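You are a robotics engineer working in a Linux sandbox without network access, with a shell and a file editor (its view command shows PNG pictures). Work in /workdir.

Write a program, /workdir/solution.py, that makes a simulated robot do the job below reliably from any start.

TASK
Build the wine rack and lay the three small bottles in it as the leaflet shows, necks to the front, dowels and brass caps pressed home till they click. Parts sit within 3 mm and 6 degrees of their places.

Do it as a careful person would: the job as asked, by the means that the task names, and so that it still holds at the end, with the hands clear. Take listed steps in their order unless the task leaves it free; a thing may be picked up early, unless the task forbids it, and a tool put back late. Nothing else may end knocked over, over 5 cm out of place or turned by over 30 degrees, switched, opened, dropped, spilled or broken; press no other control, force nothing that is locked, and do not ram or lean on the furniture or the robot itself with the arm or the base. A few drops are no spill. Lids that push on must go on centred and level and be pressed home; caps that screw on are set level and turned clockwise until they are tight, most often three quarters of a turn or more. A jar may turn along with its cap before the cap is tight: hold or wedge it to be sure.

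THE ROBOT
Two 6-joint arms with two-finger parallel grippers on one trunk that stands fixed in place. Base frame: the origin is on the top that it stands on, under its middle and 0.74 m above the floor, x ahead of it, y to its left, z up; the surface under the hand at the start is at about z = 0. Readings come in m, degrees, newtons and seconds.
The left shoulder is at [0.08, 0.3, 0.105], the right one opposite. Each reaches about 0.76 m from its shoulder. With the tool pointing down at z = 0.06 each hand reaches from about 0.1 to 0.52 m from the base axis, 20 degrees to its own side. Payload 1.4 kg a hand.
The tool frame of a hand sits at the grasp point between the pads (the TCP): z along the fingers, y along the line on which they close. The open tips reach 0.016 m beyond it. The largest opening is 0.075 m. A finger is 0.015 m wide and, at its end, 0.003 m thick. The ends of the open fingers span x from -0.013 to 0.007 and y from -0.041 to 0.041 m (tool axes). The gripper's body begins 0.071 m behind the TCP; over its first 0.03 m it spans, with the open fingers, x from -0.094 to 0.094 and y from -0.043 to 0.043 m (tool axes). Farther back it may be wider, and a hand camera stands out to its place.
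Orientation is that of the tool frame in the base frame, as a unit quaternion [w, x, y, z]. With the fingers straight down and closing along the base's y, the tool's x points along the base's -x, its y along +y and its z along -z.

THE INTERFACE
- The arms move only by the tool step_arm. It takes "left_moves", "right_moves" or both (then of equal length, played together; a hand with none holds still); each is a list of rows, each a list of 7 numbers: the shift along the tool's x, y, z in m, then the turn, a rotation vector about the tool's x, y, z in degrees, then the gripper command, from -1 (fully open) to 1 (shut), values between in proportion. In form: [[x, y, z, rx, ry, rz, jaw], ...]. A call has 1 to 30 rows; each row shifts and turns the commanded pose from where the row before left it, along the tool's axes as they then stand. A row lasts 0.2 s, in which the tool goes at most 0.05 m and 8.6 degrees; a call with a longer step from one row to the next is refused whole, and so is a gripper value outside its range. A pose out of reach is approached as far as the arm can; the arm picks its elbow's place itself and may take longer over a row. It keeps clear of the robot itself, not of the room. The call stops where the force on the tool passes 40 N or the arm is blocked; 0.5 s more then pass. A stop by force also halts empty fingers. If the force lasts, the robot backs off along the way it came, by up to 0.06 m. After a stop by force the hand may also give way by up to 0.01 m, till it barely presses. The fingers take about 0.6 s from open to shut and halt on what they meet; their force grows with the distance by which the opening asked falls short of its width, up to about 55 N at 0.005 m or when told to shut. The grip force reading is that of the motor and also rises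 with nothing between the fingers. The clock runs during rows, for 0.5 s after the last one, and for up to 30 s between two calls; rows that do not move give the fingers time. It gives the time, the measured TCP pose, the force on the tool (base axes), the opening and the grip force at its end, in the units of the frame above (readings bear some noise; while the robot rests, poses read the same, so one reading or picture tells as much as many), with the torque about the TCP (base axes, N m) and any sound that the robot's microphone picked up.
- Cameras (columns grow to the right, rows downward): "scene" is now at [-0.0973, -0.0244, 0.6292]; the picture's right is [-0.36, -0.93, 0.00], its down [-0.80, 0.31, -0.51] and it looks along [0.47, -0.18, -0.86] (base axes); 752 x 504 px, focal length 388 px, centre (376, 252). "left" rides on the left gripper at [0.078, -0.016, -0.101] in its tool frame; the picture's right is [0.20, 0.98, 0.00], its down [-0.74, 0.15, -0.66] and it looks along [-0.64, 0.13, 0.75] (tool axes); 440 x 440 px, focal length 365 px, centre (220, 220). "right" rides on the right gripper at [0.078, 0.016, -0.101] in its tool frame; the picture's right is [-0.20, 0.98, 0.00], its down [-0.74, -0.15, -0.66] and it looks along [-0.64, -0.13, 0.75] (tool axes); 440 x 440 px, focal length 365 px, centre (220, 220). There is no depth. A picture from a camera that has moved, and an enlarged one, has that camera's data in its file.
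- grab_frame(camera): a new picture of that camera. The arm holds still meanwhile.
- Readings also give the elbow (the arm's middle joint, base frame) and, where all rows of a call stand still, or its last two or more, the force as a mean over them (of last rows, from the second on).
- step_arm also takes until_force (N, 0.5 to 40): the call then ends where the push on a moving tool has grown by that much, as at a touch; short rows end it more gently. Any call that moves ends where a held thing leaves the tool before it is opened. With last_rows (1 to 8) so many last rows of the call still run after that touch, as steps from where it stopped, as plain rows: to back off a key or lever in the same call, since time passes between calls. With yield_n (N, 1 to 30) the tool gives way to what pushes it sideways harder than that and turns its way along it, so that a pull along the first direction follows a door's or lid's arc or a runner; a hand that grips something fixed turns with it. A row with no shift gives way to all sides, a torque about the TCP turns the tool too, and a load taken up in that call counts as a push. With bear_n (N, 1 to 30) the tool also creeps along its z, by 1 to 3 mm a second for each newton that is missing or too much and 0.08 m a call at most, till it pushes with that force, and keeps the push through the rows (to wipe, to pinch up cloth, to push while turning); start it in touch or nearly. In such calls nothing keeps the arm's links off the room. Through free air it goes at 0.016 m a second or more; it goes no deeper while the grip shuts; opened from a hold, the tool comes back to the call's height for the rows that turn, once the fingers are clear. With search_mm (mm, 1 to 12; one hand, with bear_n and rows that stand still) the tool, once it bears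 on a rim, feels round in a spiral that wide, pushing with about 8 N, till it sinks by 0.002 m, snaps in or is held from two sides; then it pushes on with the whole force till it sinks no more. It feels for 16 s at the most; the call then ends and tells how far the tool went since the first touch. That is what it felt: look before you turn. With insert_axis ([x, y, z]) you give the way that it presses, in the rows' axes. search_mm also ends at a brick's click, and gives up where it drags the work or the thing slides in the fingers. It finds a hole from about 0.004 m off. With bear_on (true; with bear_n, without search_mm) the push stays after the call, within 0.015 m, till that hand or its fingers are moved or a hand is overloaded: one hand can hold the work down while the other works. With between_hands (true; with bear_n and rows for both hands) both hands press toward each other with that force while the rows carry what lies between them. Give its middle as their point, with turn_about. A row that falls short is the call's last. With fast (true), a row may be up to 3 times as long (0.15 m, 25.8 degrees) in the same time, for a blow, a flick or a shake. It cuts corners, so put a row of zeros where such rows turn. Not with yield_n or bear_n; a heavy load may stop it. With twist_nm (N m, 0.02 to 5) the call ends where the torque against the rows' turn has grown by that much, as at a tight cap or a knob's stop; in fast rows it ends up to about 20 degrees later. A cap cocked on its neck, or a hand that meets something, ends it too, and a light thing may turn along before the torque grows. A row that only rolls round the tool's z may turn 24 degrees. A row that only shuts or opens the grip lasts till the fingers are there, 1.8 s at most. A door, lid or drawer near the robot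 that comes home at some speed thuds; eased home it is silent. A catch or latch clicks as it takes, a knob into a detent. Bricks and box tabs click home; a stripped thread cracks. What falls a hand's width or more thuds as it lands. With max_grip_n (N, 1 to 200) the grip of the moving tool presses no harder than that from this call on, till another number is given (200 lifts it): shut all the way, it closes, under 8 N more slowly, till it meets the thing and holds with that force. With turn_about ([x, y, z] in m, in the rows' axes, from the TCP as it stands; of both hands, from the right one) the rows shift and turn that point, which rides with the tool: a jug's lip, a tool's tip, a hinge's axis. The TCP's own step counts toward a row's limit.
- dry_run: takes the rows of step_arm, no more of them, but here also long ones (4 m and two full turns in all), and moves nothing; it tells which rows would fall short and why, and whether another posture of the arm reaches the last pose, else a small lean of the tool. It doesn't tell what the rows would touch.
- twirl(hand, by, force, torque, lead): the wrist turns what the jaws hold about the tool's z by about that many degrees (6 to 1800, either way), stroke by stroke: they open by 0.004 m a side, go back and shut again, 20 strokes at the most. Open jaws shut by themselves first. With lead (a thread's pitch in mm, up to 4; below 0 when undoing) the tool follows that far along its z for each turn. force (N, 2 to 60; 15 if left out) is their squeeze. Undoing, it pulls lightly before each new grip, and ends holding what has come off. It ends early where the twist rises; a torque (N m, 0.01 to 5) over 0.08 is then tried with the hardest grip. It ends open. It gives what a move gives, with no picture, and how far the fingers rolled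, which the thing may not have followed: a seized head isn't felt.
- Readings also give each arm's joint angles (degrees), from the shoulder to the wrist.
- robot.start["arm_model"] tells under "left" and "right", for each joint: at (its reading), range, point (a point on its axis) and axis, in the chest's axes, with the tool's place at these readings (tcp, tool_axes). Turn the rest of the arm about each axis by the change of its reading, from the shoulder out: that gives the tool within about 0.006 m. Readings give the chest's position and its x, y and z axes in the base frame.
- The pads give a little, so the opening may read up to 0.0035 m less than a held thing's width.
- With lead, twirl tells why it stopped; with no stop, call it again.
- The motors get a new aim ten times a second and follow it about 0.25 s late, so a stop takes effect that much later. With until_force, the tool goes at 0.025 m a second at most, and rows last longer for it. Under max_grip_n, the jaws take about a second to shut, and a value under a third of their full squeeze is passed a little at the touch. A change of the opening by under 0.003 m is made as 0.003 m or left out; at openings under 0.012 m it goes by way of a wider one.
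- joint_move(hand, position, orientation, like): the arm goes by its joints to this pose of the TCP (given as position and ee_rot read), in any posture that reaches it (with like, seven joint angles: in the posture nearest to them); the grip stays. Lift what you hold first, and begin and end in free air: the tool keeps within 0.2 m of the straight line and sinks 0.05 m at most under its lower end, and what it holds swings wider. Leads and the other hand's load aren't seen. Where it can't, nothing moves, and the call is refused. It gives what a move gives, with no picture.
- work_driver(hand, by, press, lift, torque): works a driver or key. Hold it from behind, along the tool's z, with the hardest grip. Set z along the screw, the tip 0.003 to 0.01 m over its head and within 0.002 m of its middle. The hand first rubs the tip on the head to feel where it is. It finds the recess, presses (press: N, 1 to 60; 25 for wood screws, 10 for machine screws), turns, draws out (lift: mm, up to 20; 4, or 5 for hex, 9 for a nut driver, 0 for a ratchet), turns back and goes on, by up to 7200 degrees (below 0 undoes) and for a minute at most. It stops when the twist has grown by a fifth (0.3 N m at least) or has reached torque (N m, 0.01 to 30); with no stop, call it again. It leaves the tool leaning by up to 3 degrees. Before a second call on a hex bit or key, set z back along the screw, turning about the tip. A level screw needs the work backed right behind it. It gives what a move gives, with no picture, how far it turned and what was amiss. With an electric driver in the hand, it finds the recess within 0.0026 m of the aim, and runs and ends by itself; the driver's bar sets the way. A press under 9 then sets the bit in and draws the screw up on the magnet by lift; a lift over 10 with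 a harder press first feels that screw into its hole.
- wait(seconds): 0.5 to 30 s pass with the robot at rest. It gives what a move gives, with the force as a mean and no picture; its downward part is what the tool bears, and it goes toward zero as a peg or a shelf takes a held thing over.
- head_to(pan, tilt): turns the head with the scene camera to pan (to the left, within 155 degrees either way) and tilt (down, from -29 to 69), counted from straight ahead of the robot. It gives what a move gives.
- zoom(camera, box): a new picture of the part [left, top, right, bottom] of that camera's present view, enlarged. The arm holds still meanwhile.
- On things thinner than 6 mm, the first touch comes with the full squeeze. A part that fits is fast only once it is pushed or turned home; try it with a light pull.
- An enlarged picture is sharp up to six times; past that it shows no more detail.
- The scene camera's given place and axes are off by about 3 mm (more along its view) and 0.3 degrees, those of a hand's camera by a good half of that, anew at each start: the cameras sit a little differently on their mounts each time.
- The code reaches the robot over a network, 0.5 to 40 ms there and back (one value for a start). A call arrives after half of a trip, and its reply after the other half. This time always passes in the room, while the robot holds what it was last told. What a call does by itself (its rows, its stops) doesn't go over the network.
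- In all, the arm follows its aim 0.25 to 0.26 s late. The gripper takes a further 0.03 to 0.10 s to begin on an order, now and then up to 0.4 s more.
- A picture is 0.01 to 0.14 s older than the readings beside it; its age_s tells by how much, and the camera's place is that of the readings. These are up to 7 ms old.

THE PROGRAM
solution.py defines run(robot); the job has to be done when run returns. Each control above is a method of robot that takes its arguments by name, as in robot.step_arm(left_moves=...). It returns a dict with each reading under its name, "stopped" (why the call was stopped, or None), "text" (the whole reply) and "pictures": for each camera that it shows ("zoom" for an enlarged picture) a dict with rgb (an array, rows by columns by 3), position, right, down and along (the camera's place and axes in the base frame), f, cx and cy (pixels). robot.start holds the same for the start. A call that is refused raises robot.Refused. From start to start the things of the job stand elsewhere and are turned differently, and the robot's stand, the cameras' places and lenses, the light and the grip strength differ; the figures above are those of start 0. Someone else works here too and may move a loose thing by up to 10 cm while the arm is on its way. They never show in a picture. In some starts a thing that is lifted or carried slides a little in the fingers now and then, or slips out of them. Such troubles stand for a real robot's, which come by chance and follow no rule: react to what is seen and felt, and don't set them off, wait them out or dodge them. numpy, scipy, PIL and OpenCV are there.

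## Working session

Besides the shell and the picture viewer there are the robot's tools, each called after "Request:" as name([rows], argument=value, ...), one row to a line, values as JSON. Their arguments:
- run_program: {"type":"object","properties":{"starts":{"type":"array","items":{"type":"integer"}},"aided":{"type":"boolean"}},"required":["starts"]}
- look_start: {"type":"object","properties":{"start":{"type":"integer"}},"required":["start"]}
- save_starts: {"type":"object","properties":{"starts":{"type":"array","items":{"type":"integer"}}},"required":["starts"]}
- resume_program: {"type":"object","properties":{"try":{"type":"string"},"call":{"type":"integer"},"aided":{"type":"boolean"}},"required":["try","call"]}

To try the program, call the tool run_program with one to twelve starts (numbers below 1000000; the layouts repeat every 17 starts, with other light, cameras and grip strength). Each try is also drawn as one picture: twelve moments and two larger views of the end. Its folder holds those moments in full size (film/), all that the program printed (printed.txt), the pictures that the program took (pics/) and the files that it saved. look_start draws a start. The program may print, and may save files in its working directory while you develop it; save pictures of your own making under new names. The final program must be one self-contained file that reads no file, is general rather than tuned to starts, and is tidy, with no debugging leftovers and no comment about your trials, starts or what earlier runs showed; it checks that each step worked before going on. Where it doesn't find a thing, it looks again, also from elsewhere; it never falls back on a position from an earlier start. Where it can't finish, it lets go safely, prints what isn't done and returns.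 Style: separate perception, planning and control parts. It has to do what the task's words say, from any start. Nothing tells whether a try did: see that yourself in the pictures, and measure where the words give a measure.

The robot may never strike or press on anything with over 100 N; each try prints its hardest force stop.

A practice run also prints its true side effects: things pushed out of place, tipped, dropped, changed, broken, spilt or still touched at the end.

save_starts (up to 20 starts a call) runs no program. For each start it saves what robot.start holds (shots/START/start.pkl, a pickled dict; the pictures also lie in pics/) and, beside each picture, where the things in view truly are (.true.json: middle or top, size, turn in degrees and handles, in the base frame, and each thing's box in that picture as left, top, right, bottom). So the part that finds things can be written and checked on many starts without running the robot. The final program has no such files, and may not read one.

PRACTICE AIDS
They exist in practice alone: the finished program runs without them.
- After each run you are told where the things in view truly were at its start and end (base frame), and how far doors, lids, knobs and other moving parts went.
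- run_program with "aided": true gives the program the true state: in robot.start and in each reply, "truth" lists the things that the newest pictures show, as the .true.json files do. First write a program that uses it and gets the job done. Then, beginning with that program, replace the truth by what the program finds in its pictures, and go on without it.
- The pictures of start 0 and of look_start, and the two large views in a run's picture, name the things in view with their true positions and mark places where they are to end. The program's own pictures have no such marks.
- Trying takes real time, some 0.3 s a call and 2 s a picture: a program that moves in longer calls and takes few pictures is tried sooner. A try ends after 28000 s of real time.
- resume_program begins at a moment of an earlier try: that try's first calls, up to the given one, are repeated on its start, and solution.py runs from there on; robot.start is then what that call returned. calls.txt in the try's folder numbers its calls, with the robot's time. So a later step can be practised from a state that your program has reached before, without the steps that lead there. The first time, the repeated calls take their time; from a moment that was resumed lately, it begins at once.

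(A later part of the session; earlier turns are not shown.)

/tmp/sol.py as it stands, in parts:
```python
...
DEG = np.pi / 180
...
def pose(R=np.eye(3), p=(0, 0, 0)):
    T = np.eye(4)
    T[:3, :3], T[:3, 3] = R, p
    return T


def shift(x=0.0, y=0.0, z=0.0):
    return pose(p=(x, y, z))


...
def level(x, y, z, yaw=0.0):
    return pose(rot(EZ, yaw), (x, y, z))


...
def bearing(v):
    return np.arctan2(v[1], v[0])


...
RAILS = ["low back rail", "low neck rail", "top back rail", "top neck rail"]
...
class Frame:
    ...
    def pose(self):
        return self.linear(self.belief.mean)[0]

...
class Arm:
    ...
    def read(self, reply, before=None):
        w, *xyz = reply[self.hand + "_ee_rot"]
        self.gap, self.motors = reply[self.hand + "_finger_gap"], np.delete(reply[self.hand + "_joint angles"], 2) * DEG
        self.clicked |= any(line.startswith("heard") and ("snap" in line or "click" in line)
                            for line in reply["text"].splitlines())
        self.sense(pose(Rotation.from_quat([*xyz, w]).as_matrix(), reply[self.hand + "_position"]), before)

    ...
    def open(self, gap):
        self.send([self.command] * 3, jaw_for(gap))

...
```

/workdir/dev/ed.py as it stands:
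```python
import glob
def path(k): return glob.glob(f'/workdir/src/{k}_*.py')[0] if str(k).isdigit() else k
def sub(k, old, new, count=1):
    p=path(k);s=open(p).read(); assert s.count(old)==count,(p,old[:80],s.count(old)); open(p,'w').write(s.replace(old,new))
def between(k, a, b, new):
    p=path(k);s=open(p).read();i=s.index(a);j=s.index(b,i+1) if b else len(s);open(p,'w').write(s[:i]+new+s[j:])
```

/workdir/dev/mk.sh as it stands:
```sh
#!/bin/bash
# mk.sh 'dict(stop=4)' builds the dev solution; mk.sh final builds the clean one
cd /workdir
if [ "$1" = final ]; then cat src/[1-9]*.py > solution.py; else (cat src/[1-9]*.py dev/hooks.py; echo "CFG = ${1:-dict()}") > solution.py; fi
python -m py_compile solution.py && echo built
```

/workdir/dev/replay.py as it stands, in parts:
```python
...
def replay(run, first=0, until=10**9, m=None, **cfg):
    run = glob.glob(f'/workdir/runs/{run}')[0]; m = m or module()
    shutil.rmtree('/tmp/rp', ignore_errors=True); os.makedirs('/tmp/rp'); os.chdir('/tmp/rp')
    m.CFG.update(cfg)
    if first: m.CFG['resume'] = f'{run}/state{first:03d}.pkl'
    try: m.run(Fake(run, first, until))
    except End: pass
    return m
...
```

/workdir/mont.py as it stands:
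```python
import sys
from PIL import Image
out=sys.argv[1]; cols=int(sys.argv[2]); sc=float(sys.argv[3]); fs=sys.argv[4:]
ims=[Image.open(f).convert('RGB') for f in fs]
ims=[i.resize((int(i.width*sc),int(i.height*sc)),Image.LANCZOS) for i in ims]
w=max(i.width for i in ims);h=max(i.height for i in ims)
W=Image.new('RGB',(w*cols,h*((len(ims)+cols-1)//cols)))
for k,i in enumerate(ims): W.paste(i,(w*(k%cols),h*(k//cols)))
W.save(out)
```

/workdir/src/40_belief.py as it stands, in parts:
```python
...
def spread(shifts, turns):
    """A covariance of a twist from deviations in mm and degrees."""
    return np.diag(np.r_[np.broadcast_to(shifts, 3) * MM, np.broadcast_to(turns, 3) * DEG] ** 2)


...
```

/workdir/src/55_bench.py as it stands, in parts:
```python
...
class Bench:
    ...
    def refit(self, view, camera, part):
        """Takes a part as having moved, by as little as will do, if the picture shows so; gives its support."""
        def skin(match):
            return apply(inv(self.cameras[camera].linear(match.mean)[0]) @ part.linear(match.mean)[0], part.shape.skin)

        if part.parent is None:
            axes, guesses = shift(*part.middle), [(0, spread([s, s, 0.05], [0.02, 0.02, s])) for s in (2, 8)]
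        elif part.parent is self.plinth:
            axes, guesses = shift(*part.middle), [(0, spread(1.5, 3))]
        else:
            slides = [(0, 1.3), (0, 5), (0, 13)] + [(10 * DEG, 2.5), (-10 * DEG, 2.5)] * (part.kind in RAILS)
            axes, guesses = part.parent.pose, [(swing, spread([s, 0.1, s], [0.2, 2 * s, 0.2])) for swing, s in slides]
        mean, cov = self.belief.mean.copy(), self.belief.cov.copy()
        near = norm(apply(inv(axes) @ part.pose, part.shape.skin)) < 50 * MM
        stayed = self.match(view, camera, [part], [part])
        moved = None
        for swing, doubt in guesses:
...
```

View /workdir/pics/m.png

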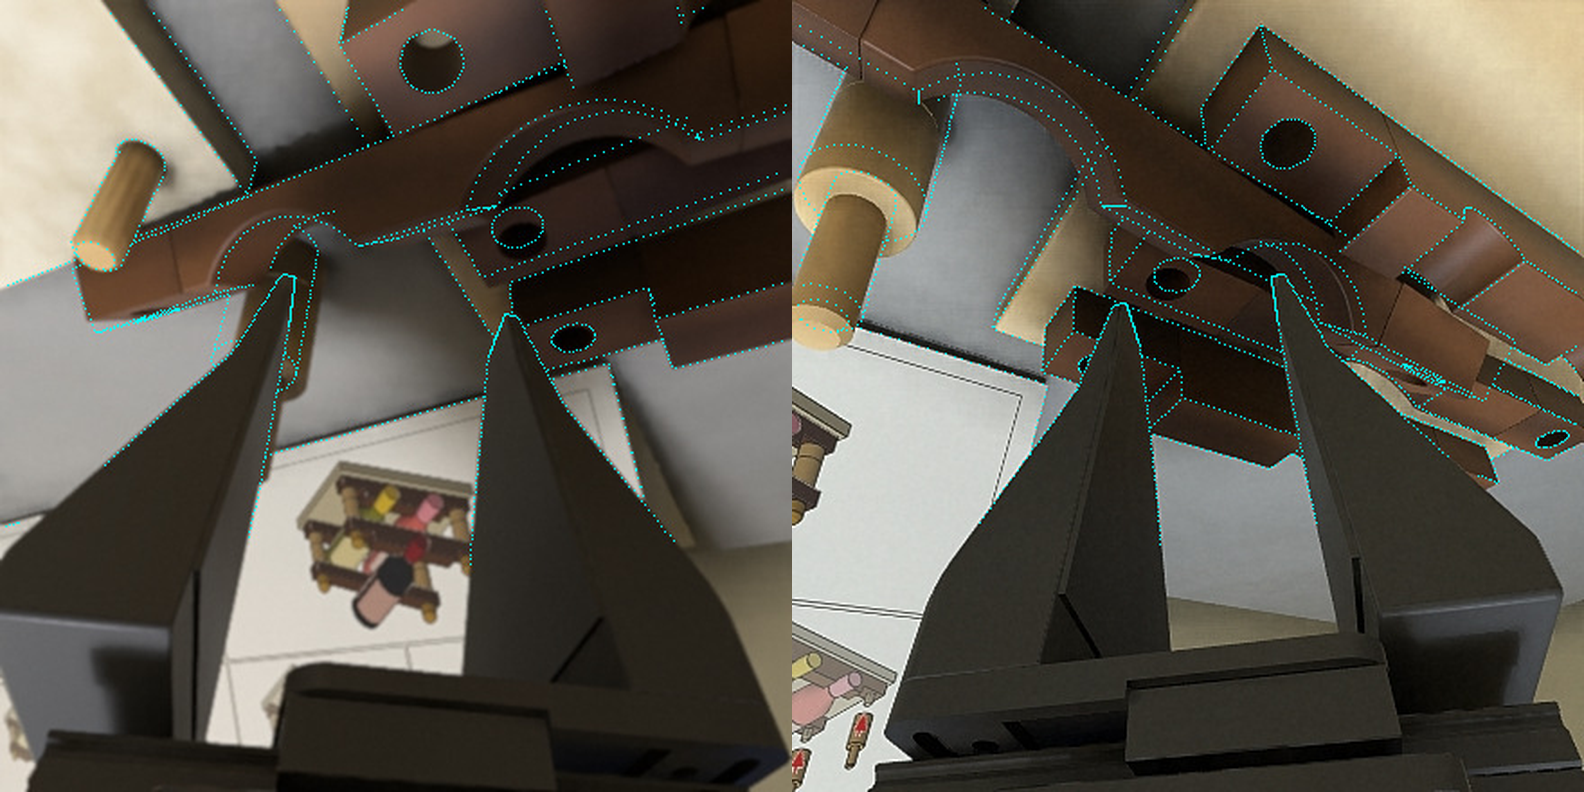

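```bash
cd /workdir/dev && python - <<'E'
from ed import *
sub('55','''            axes, guesses = shift(*part.middle), [(0, spread([s, s, 0.05], [0.02, 0.02, s])) for s in (2, 8)]
''','''            axes, guesses = shift(*part.middle), [(0, spread([s, s, 0.05], [0.02, 0.02, s])) for s in (2, 8)]
            guesses += [(0, spread(5, 10))] * (part.kind in RAILS and part.toppled)
''')
E
cat > w10.py <<'E'
import replay,sys
m=replay.replay('045_start673',417,446,keep=1)
print(open('/tmp/rp/dev.txt').read()[:2500])
E
tail -8 replay.py; python w10.py; sed -n '/^def align/,/^$/p' ../src/40_belief.py | head -5;  sed -n '/^def align/,$p' ../src/40_belief.py
```

```text
    shutil.rmtree('/tmp/rp', ignore_errors=True); os.makedirs('/tmp/rp'); os.chdir('/tmp/rp')
    m.CFG.update(cfg)
    if first: m.CFG['resume'] = f'{run}/state{first:03d}.pkl'
    try: m.run(Fake(run, first, until))
    except End: pass
    return m
if __name__ == '__main__':
    replay(sys.argv[1], *map(int, sys.argv[2:])); print(open('/tmp/rp/dev.txt').read())
call 418 was joint_move now step_arm
417 0s  free_hands

def align(belief, view, camera, parts, covers, slide=()):
    """An iterated Kalman step that lays the parts' edges on the picture's; covers are (shape, room pose, margin).

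def align(belief, view, camera, parts, covers, slide=()):
    """An iterated Kalman step that lays the parts' edges on the picture's; covers are (shape, room pose, margin).

    Light makes things look a little larger or smaller than they are, so each part may swell and stretch as a whole.
    """
    def relate(x):
        C, Jc = camera.linear(x)
        back = inv(C)
        frames = [part.linear(x) for part in parts]
        return back, [back @ T for T, _ in frames], np.concatenate([adjoint(back) @ (J - Jc) for _, J in frames])

    def outlines(back, poses):
        fixed = [(shape, back @ T, grow) for shape, T, grow in covers]
        moving = [(part.shape, M, 1.2 * MM if part.kind == "finger" else 0.0) for part, M in zip(parts, poses)]
        return [visible_edges(view, part.shape, M, fixed + moving[:i] + moving[i + 1:])
                for i, (part, M) in enumerate(zip(parts, poses))]

    x, count = belief.mean.copy(), len(parts)
    back, poses, J = relate(x)
    edges = outlines(back, poses)
    blocks = [slice(6 * i, 6 * i + 6) for i in range(count)]
    S, spans = J @ belief.cov @ J.T, np.full(count, 2.5)
    for i, (M, (X, D, _)) in enumerate(zip(poses, edges)):
        if len(X):
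            G = edge_gradients(view, apply(M, X), project_edges(view, M, X, D)[1])
            spans[i] += 2.5 * np.sqrt(np.percentile(((G @ S[blocks[i], blocks[i]]) * G).sum(1), 80))
    final = False
    for turn_number in range(12):
        flat = [project_edges(view, M, X, D) for M, (X, D, _) in zip(poses, edges)]
        wide = [i for i in range(count)
                if turn_number == 0 and parts[i] in slide and spans[i] > 12 and len(edges[i][0])]
        if wide:
            uv, normal, W = (np.concatenate([(*flat[i], edges[i][2])[k] for i in wide]) for k in range(3))
            slid = ((best_slide(view, uv, normal, W, min(spans[wide].max(), 110)) - uv) * normal).sum(1)
            slid = dict(zip(wide, np.split(slid, np.cumsum([len(edges[i][0]) for i in wide])[:-1])))
        spans = np.minimum(spans, 36)
        rows = {}
        for i, (M, (X, _, W), (uv, normal)) in enumerate(zip(poses, edges, flat)):
            if len(X) and (i in wide or not wide):
                P = apply(M, X)
                offset, clear = (slid[i], np.ones(len(X))) if i in wide else match_edges(view, uv, normal, spans[i])
                noise = np.hypot(0.5, 0.12 * MM * view.f / np.median(P[:, 2]))
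                G = edge_gradients(view, P, normal)
                shape = parts[i].shape
                growth = np.array([0.7 * noise * np.median(P[:, 2]) / view.f * shape.outward(X),
                                   STRETCH / shape.reach ** 2 * (X - shape.middle)])
                rows[i] = G, offset, W * clear, noise, (G[:, :3] * (growth @ M[:3, :3].T)).sum(-1)
        S, moved, step = J @ belief.cov @ J.T, J @ (x - belief.mean), np.zeros(6 * count)
        for tight in (0.6, 0.4, 0.25, 0.25):
            A, b = np.zeros((6 * count, 6 * count)), np.zeros(6 * count)
            for i, (G, offset, W, noise, swell) in rows.items():
                width = max(tight * spans[i], 1.5 * noise)
                w = W / (1 + len(W) / 40) / max(noise, 0.1 * spans[i]) ** 2
                if i not in wide:
                    w = w / (1 + ((offset - G @ step[blocks[i]]) / width) ** 2) ** 2
                weighted = G.T * w - (G.T * w) @ swell.T @ np.linalg.solve(np.eye(2) + (swell * w) @ swell.T, swell * w)
                A[blocks[i], blocks[i]], b[blocks[i]] = weighted @ G, weighted @ offset
            gain = np.linalg.inv(np.eye(6 * count) + A @ S)
            pull = gain @ (b + A @ moved)
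            step = S @ pull - moved
        reach = belief.cov @ J.T
        x = belief.mean + reach @ pull
        if final:
            break
        final = spans.max() <= 4
        back, poses, J = relate(x)
        if wide or final or turn_number == 2:
            edges = outlines(back, poses)
        spans = np.maximum(np.minimum(spans * 0.65, 20 if wide else 36), 2.5)
    support, seen = dict.fromkeys(parts, 0.0), dict.fromkeys(parts, 0.0)
    for i, (G, offset, W, noise, swell) in rows.items():
        seen[parts[i]] = edges[i][2].sum()
        support[parts[i]] = W @ np.exp(-0.5 * ((offset - G @ step[blocks[i]]) / (2.5 * noise)) ** 2) / seen[parts[i]]
    cov = belief.cov - reach @ gain @ A @ reach.T
    return Match(x, (cov + cov.T) / 2, support, seen)
```

```bash
cd /workdir/dev && cat > w10.py <<'E'
import replay,sys
m=replay.replay('045_start673',417,446,keep=1,exec='job.troubles=0')
print(open('/tmp/rp/dev.txt').read()[:2500])
E
python w10.py; ls /tmp/rp
```

```text
py", line 2250, in see
    support[part] = self.bench.refit(view, camera, part)
                    ~~~~~~~~~~~~~~~~^^^^^^^^^^^^^^^^^^^^
  File "/tmp/sol.py", line 2916, in refit
    before = part.pose; r = _refit(self, view, camera, part); d = untwist(inv(before) @ part.pose)
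                            ~~~~~~^^^^^^^^^^^^^^^^^^^^^^^^^^
  File "/tmp/sol.py", line 1287, in refit
    guesses += [(0, spread(5, 10))] * (part.kind in RAILS and part.toppled)
               ~~~~~~~~~~~~~~~~~~~~~^~~~~~~~~~~~~~~~~~~~~~~~~~~~~~~~~~~~~~~
TypeError: can't multiply sequence by non-int of type 'numpy.bool'

done 4 troubles 0 t 655.4 cpu 27 MB 530
417 0s   == advance 4 cpu 1 
417 0s   survey
434 622s    look scene f1000 n22 cpu1.6 top_back 0.54|post0 0.55
435 650s    survey: lost [] low_back [ 0.3 -1.8  7.7] low_neck [ 4.3 -1.5 -0.1]
435 650s   inspect low_back[386  11  37]
439 655s     look left f364 n11 cpu0.7 low_back 0.40 d[-0.7  1.8 -3.7]|top_back 0.23|post0 0.07
439 655s  Traceback (most recent call last):
  File "/tmp/sol.py", line 3012, in run
    job.work(); job.report()
    ~~~~~~~~^^
  File "/tmp/sol.py", line 2795, in work
    busy, self.troubles = self.advance(), 0
                          ~~~~~~~~~~~~^^
  File "/tmp/sol.py", line 2859, in g
    try: r = f(self, *a, **k)
             ~^^^^^^^^^^^^^^^
  File "/tmp/sol.py", line 2955, in advance
    return _advance(self)
  File "/tmp/sol.py", line 2766, in advance
    if self.adopt() or self.mend() or bench.free_places() and (self.make_room() or self.build()):
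                                                                                   ~~~~~~~~~~^^
  File "/tmp/sol.py", line 2732, in build
    if self.carry(part, [home], place):
       ~~~~~~~~~~^^^^^^^^^^^^^^^^^^^^^
  File "/tmp/sol.py", line 2626, in carry
    self.skills.inspect(part)
    ~~~~~~~~~~~~~~~~~~~^^^^^^
  File "/tmp/sol.py", line 2859, in g
    try: r = f(self, *a, **k)
             ~^^^^^^^^^^^^^^^
  File "/tmp/sol.py", line 2267, in inspect
    looks.append(self.see(hand, [part]))
                 ~~~~~~~~^^^^^^^^^^^^^^
  File "/tmp/sol.py", line 2859, in g
    try: r = f(self, *a, **k)
             ~^^^^^^^^^^^^^^^
  File "/tmp/sol.py", line 2922, in see
    try: return _see(self, camera, *a, **k)
                ~~~~^^^^^^^^^^^^^^^^^^^^^^^
  File "/tmp/sol.py", line 2250, in see
    support[part] = self.bench.refit(view, camera, part)
                    ~~~~~~~~~~~~~~~~^^^^^^^^^^^^^^^^^^^^
  File "/tmp/sol.py", line 2916, in refit
    before = part.pose; r = _refit(self, view, camera, part); d = untwist(inv(before) @ part.pose)
                            ~~~~~~^^^^^^^^^^^^^^^^^^^^^^^^^^
  File "/tmp/sol.py", line 1287, in refit
    guesses += [(0, spread(5, 10))] * (part.kind in RAILS and part.toppled)
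               ~~~~~~~~~~~~~~~~~~~~~^~~~~~~~~~~~~~~~~~~~~~~~~~~~~~~~~~~~~~~
TypeError: can't multiply sequence by non-int of type 'numpy.bool'


dev.txt
log.pkl
look434.pkl
look439.pkl
start.pkl
state417.pkl
v434.jpg
v439.jpg
```

```bash
cd /workdir/dev && python - <<'E'
from ed import *
sub('55','''            guesses += [(0, spread(5, 10))] * (part.kind in RAILS and part.toppled)
''','''            guesses += [(0, spread(5, 10))] if part.kind in RAILS and part.toppled else []
''')
E
python w10.py; cd /workdir; python mont.py pics/m.png 2 1.8 /tmp/rp/v439.jpg /tmp/rp/v444.jpg
```

```text
call 445 was step_arm now zoom
417 0s   == advance 4 cpu 1 
417 0s   survey
434 622s    look scene f1000 n22 cpu1.6 top_back 0.54|post0 0.55
435 650s    survey: lost [] low_back [ 0.3 -1.8  7.7] low_neck [ 4.3 -1.5 -0.1]
435 650s   inspect low_back[386  11  37]
439 655s     look left f364 n11 cpu0.6 low_back 0.40 d[-0.7  1.8 -3.7]|top_back 0.23|post0 0.07
439 655s     ~~ refit low_back loose 0.40 [0. 0. 0.] [0. 0. 0.]
444 666s     look right f364 n9 cpu0.3 low_back 0.32|top_back 0.41|post0 0.28
444 666s     ~~ refit low_back loose 0.78 [ 3.4 -1.7 -2.5] [-9.9 -1.4 -1.6]
```

```bash
cd /workdir/dev && python - <<'E'
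from ed import *
sub('55','''            axes, guesses = shift(*part.middle), [(0, spread([s, s, 0.05], [0.02, 0.02, s])) for s in (2, 8)]
            guesses += [(0, spread(5, 10))] if part.kind in RAILS and part.toppled else []
''','''            axes = level(*part.middle, bearing(part.pose[:, 0]) + np.pi / 2)
            guesses = [(0, spread([s, s, 0.05], [0.02, 0.02, s])) for s in (2, 8)]
            guesses += [(roll * DEG, spread(5, 8)) for roll in (0, 12, -12) if part.kind in RAILS and part.toppled]
''')
E
python w10.py; cd /workdir; python mont.py pics/m.png 2 1.8 /tmp/rp/v439.jpg /tmp/rp/v444.jpg
```

```text
call 445 was step_arm now zoom
417 0s   == advance 4 cpu 1 
417 0s   survey
434 622s    look scene f1000 n22 cpu1.4 top_back 0.54|post0 0.55
435 650s    survey: lost [] low_back [ 0.3 -1.8  7.7] low_neck [ 4.3 -1.5 -0.1]
435 650s   inspect low_back[386  11  37]
439 655s     look left f364 n11 cpu0.6 low_back 0.40 d[-0.7  1.8 -3.7]|top_back 0.23|post0 0.07
439 655s     ~~ refit low_back loose 0.73 [ 4.4 -1.7 -3.6] [-9.1 -1.6 -1. ]
444 666s     look right f364 n9 cpu0.3 top_back 0.54|post0 0.28
```

```bash
cd /workdir && diff -r src_bak20 src; dev/mk.sh "dict(resume='/workdir/runs/044_start673/state415.pkl',stop=6,troubles=8)"
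```

```text
diff -r src_bak20/50_search.py src/50_search.py
5c5
< def stances(kind):
---
> def stances(kind, wedged):
13,15c13,15
<         rolls = [(0, np.pi)] + [(np.pi / 2, 2 * np.pi), (np.pi, np.pi)] * (kind in RAILS)
<         return [[turn(EZ, yaw) @ grounded(shape, turn(EX, roll)) for yaw in np.arange(0, span, step)]
<                 for roll, span in rolls]
---
>         rolls = range(0, 181, 45 if wedged else 90) if kind in RAILS else [0]
>         return [[turn(EZ, yaw) @ grounded(shape, turn(EX, roll * DEG))
>                  for yaw in np.arange(0, 2 * np.pi if roll % 180 else np.pi, step)] for roll in rolls]
93a94,106
>     def familiar(self, M, X, D):
>         """Which of these points on a part's edges lie on edges of known things."""
>         uv, normal = project_edges(self.view, M, X, D)
>         near = self.known[((self.known[:, :2] > uv.min(0) - 3) & (self.known[:, :2] < uv.max(0) + 3)).all(1)]
>         apart = uv[:, None] - near[:, :2]
>         in_line = (abs((apart * near[:, 2:]).sum(-1)) < 1.2) & (abs(normal @ near[:, 2:].T) > 0.93)
>         return (in_line & (norm(apart) < 2.5)).any(1)
> 
>     def borrowed(self, shape, T):
>         """The share of a part's edges at T that belongs to known things."""
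>         X, D, W = visible_edges(self.view, shape, self.back @ T, (), 3)
>         return np.average(self.familiar(self.back @ T, X, D), weights=W) if len(X) else 1.0
> 
101,106c114
<         uv, normal = project_edges(self.view, M, X, D)
<         near = self.known[((self.known[:, :2] > uv.min(0) - 3) & (self.known[:, :2] < uv.max(0) + 3)).all(1)]
<         apart = uv[:, None] - near[:, :2]
<         in_line = (abs((apart * near[:, 2:]).sum(-1)) < 1.2) & (abs(normal @ near[:, 2:].T) > 0.93)
<         old = (in_line & (norm(apart) < 2.5)).any(1)
<         met, merits = clear * np.exp(-0.5 * (offset / 1.4) ** 2), []
---
>         met, old, merits = clear * np.exp(-0.5 * (offset / 1.4) ** 2), self.familiar(M, X, D), []
diff -r src_bak20/55_bench.py src/55_bench.py
231c231,233
<             axes, guesses = shift(*part.middle), [(0, spread([s, s, 0.05], [0.02, 0.02, s])) for s in (2, 8)]
---
>             axes = level(*part.middle, bearing(part.pose[:, 0]) + np.pi / 2)
>             guesses = [(0, spread([s, s, 0.05], [0.02, 0.02, s])) for s in (2, 8)]
>             guesses += [(roll * DEG, spread(5, 8)) for roll in (0, 12, -12) if part.kind in RAILS and part.toppled]
306,307d307
<         if part.shape.reach > 50 * MM or board:
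<             return match.support[part], match
308a309,310
>         if part.shape.reach > 50 * MM or board:
>             return match.support[part] - (0.3 * search.borrowed(part.shape, seen) if perched else 0), match
319c321
<         for group in stances(kind):
---
>         for group in stances(kind, fallen):
diff -r src_bak20/90_job.py src/90_job.py
67c67
<         if place and part.kind in RAILS and not part.upright:
---
>         if place and part.kind in RAILS and abs(roll_of(part.pose)) > 45 * DEG:
built
```

Request:
resume_program(try="044_start673", call=415, aided=true)

```text
start 673: the program ran to its end; ended at 815 s after 143 calls; force stops 0; side effects: none; picture: runs/046_start673/film.png
truly, at the start (base frame, m): limestone plinth middle [0.253, -0.139, 0.008], turned 97.0 degrees; rack post middle [0.263, 0.218, 0.051], turned -90.0 degrees; rack post middle [0.165, 0.103, 0.042], turned 75.0 degrees; rack post middle [0.263, 0.094, 0.051], turned -90.0 degrees; rack post middle [0.406, -0.05, 0.042], turned 145.0 degrees; two bottle back rail middle [0.313, 0.125, 0.019], turned -90.0 degrees; two bottle neck rail middle [0.361, 0.125, 0.025], turned -90.0 degrees; one bottle back rail middle [0.409, 0.125, 0.019], turned -90.0 degrees; one bottle neck rail middle [0.457, 0.125, 0.025], turned -90.0 degrees; small merlot bottle middle [0.362, -0.422, 0.043], turned -88.0 degrees; small chardonnay bottle middle [0.36, -0.342, 0.043], turned -88.0 degrees; beech dowel middle [0.212, 0.218, 0.035], turned -90.0 degrees; brass post cap middle [0.207, -0.333, 0.02], turned -88.0 degrees; beech dowel middle [0.212, 0.156, 0.035], turned -90.0 degrees; beech dowel middle [0.212, 0.094, 0.035], turned -90.0 degrees; beech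 dowel middle [0.192, 0.021, 0.015], turned -178.0 degrees
truly, at the end (base frame, m): limestone plinth middle [0.286, -0.142, 0.008], turned 85.0 degrees; rack post middle [0.263, 0.218, 0.051], turned -90.0 degrees; rack post middle [0.165, 0.103, 0.042], turned 75.0 degrees; rack post middle [0.263, 0.094, 0.051], turned -90.0 degrees; rack post middle [0.414, -0.05, 0.042], turned 143.0 degrees; two bottle back rail middle [0.345, -0.148, 0.026], turned -95.0 degrees; two bottle neck rail middle [0.226, -0.137, 0.032], turned -95.0 degrees; one bottle back rail middle [0.414, 0.125, 0.019], turned -87.0 degrees; one bottle neck rail middle [0.457, 0.125, 0.025], turned -90.0 degrees; small merlot bottle middle [0.362, -0.422, 0.043], turned -88.0 degrees; small chardonnay bottle middle [0.36, -0.342, 0.043], turned -88.0 degrees; beech dowel middle [0.338, -0.242, 0.028], turned -121.0 degrees; brass post cap middle [0.207, -0.333, 0.02], turned -88.0 degrees; beech dowel middle [0.234, -0.043, 0.028], turned -120.0 degrees; brass post cap middle [0.196, -0.391, 0.02], turned 40.0 degrees; beech dowel middle [0.354, -0.053, 0.028], turned -105.0 degrees
done 6 troubles 0 t 814.5 cpu 48 MB 627
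```

```bash
cd /workdir && cp -r src src_bak21 && dev/mk.sh final && cp solution.py dev/final047.py && awk 'length>120' solution.py | wc -l && grep -n 'open(\|pickle\|truth\|Dev\.\|CFG\|imwrite\|imread\|np\.load\|sleep' solution.py | grep -v 'arm\.open\|def open\|self\.open'; sed -n 1,22p solution.py; wc -l solution.py
```

```text
built
0
1473:        time.sleep(0.3)
"""Builds the wine rack as its leaflet shows and lays the three bottles in it, necks to the robot.

Perception lays the edges of the kit's models on the pictures; one Kalman filter keeps the places of all parts together
with the errors of the arms and the cameras. Planning picks hands, grasps, resting places and free ways. Control moves
the soft joints and checks each step by look, feel or click. The job at the end chooses the next step from what is on
the bench, so that a part that slips or is moved is looked for and taken again.
"""
import time
from collections import Counter
from contextlib import contextmanager, suppress
from functools import cache, cached_property, partial
from itertools import chain, filterfalse, islice, product, takewhile

import cv2
import numpy as np
from scipy.spatial.transform import Rotation

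# ======================================================================================
# Geometry: poses are 4 x 4 matrices, twists are three shifts and a rotation vector
# ======================================================================================

MM = 0.001
2820 solution.py
```

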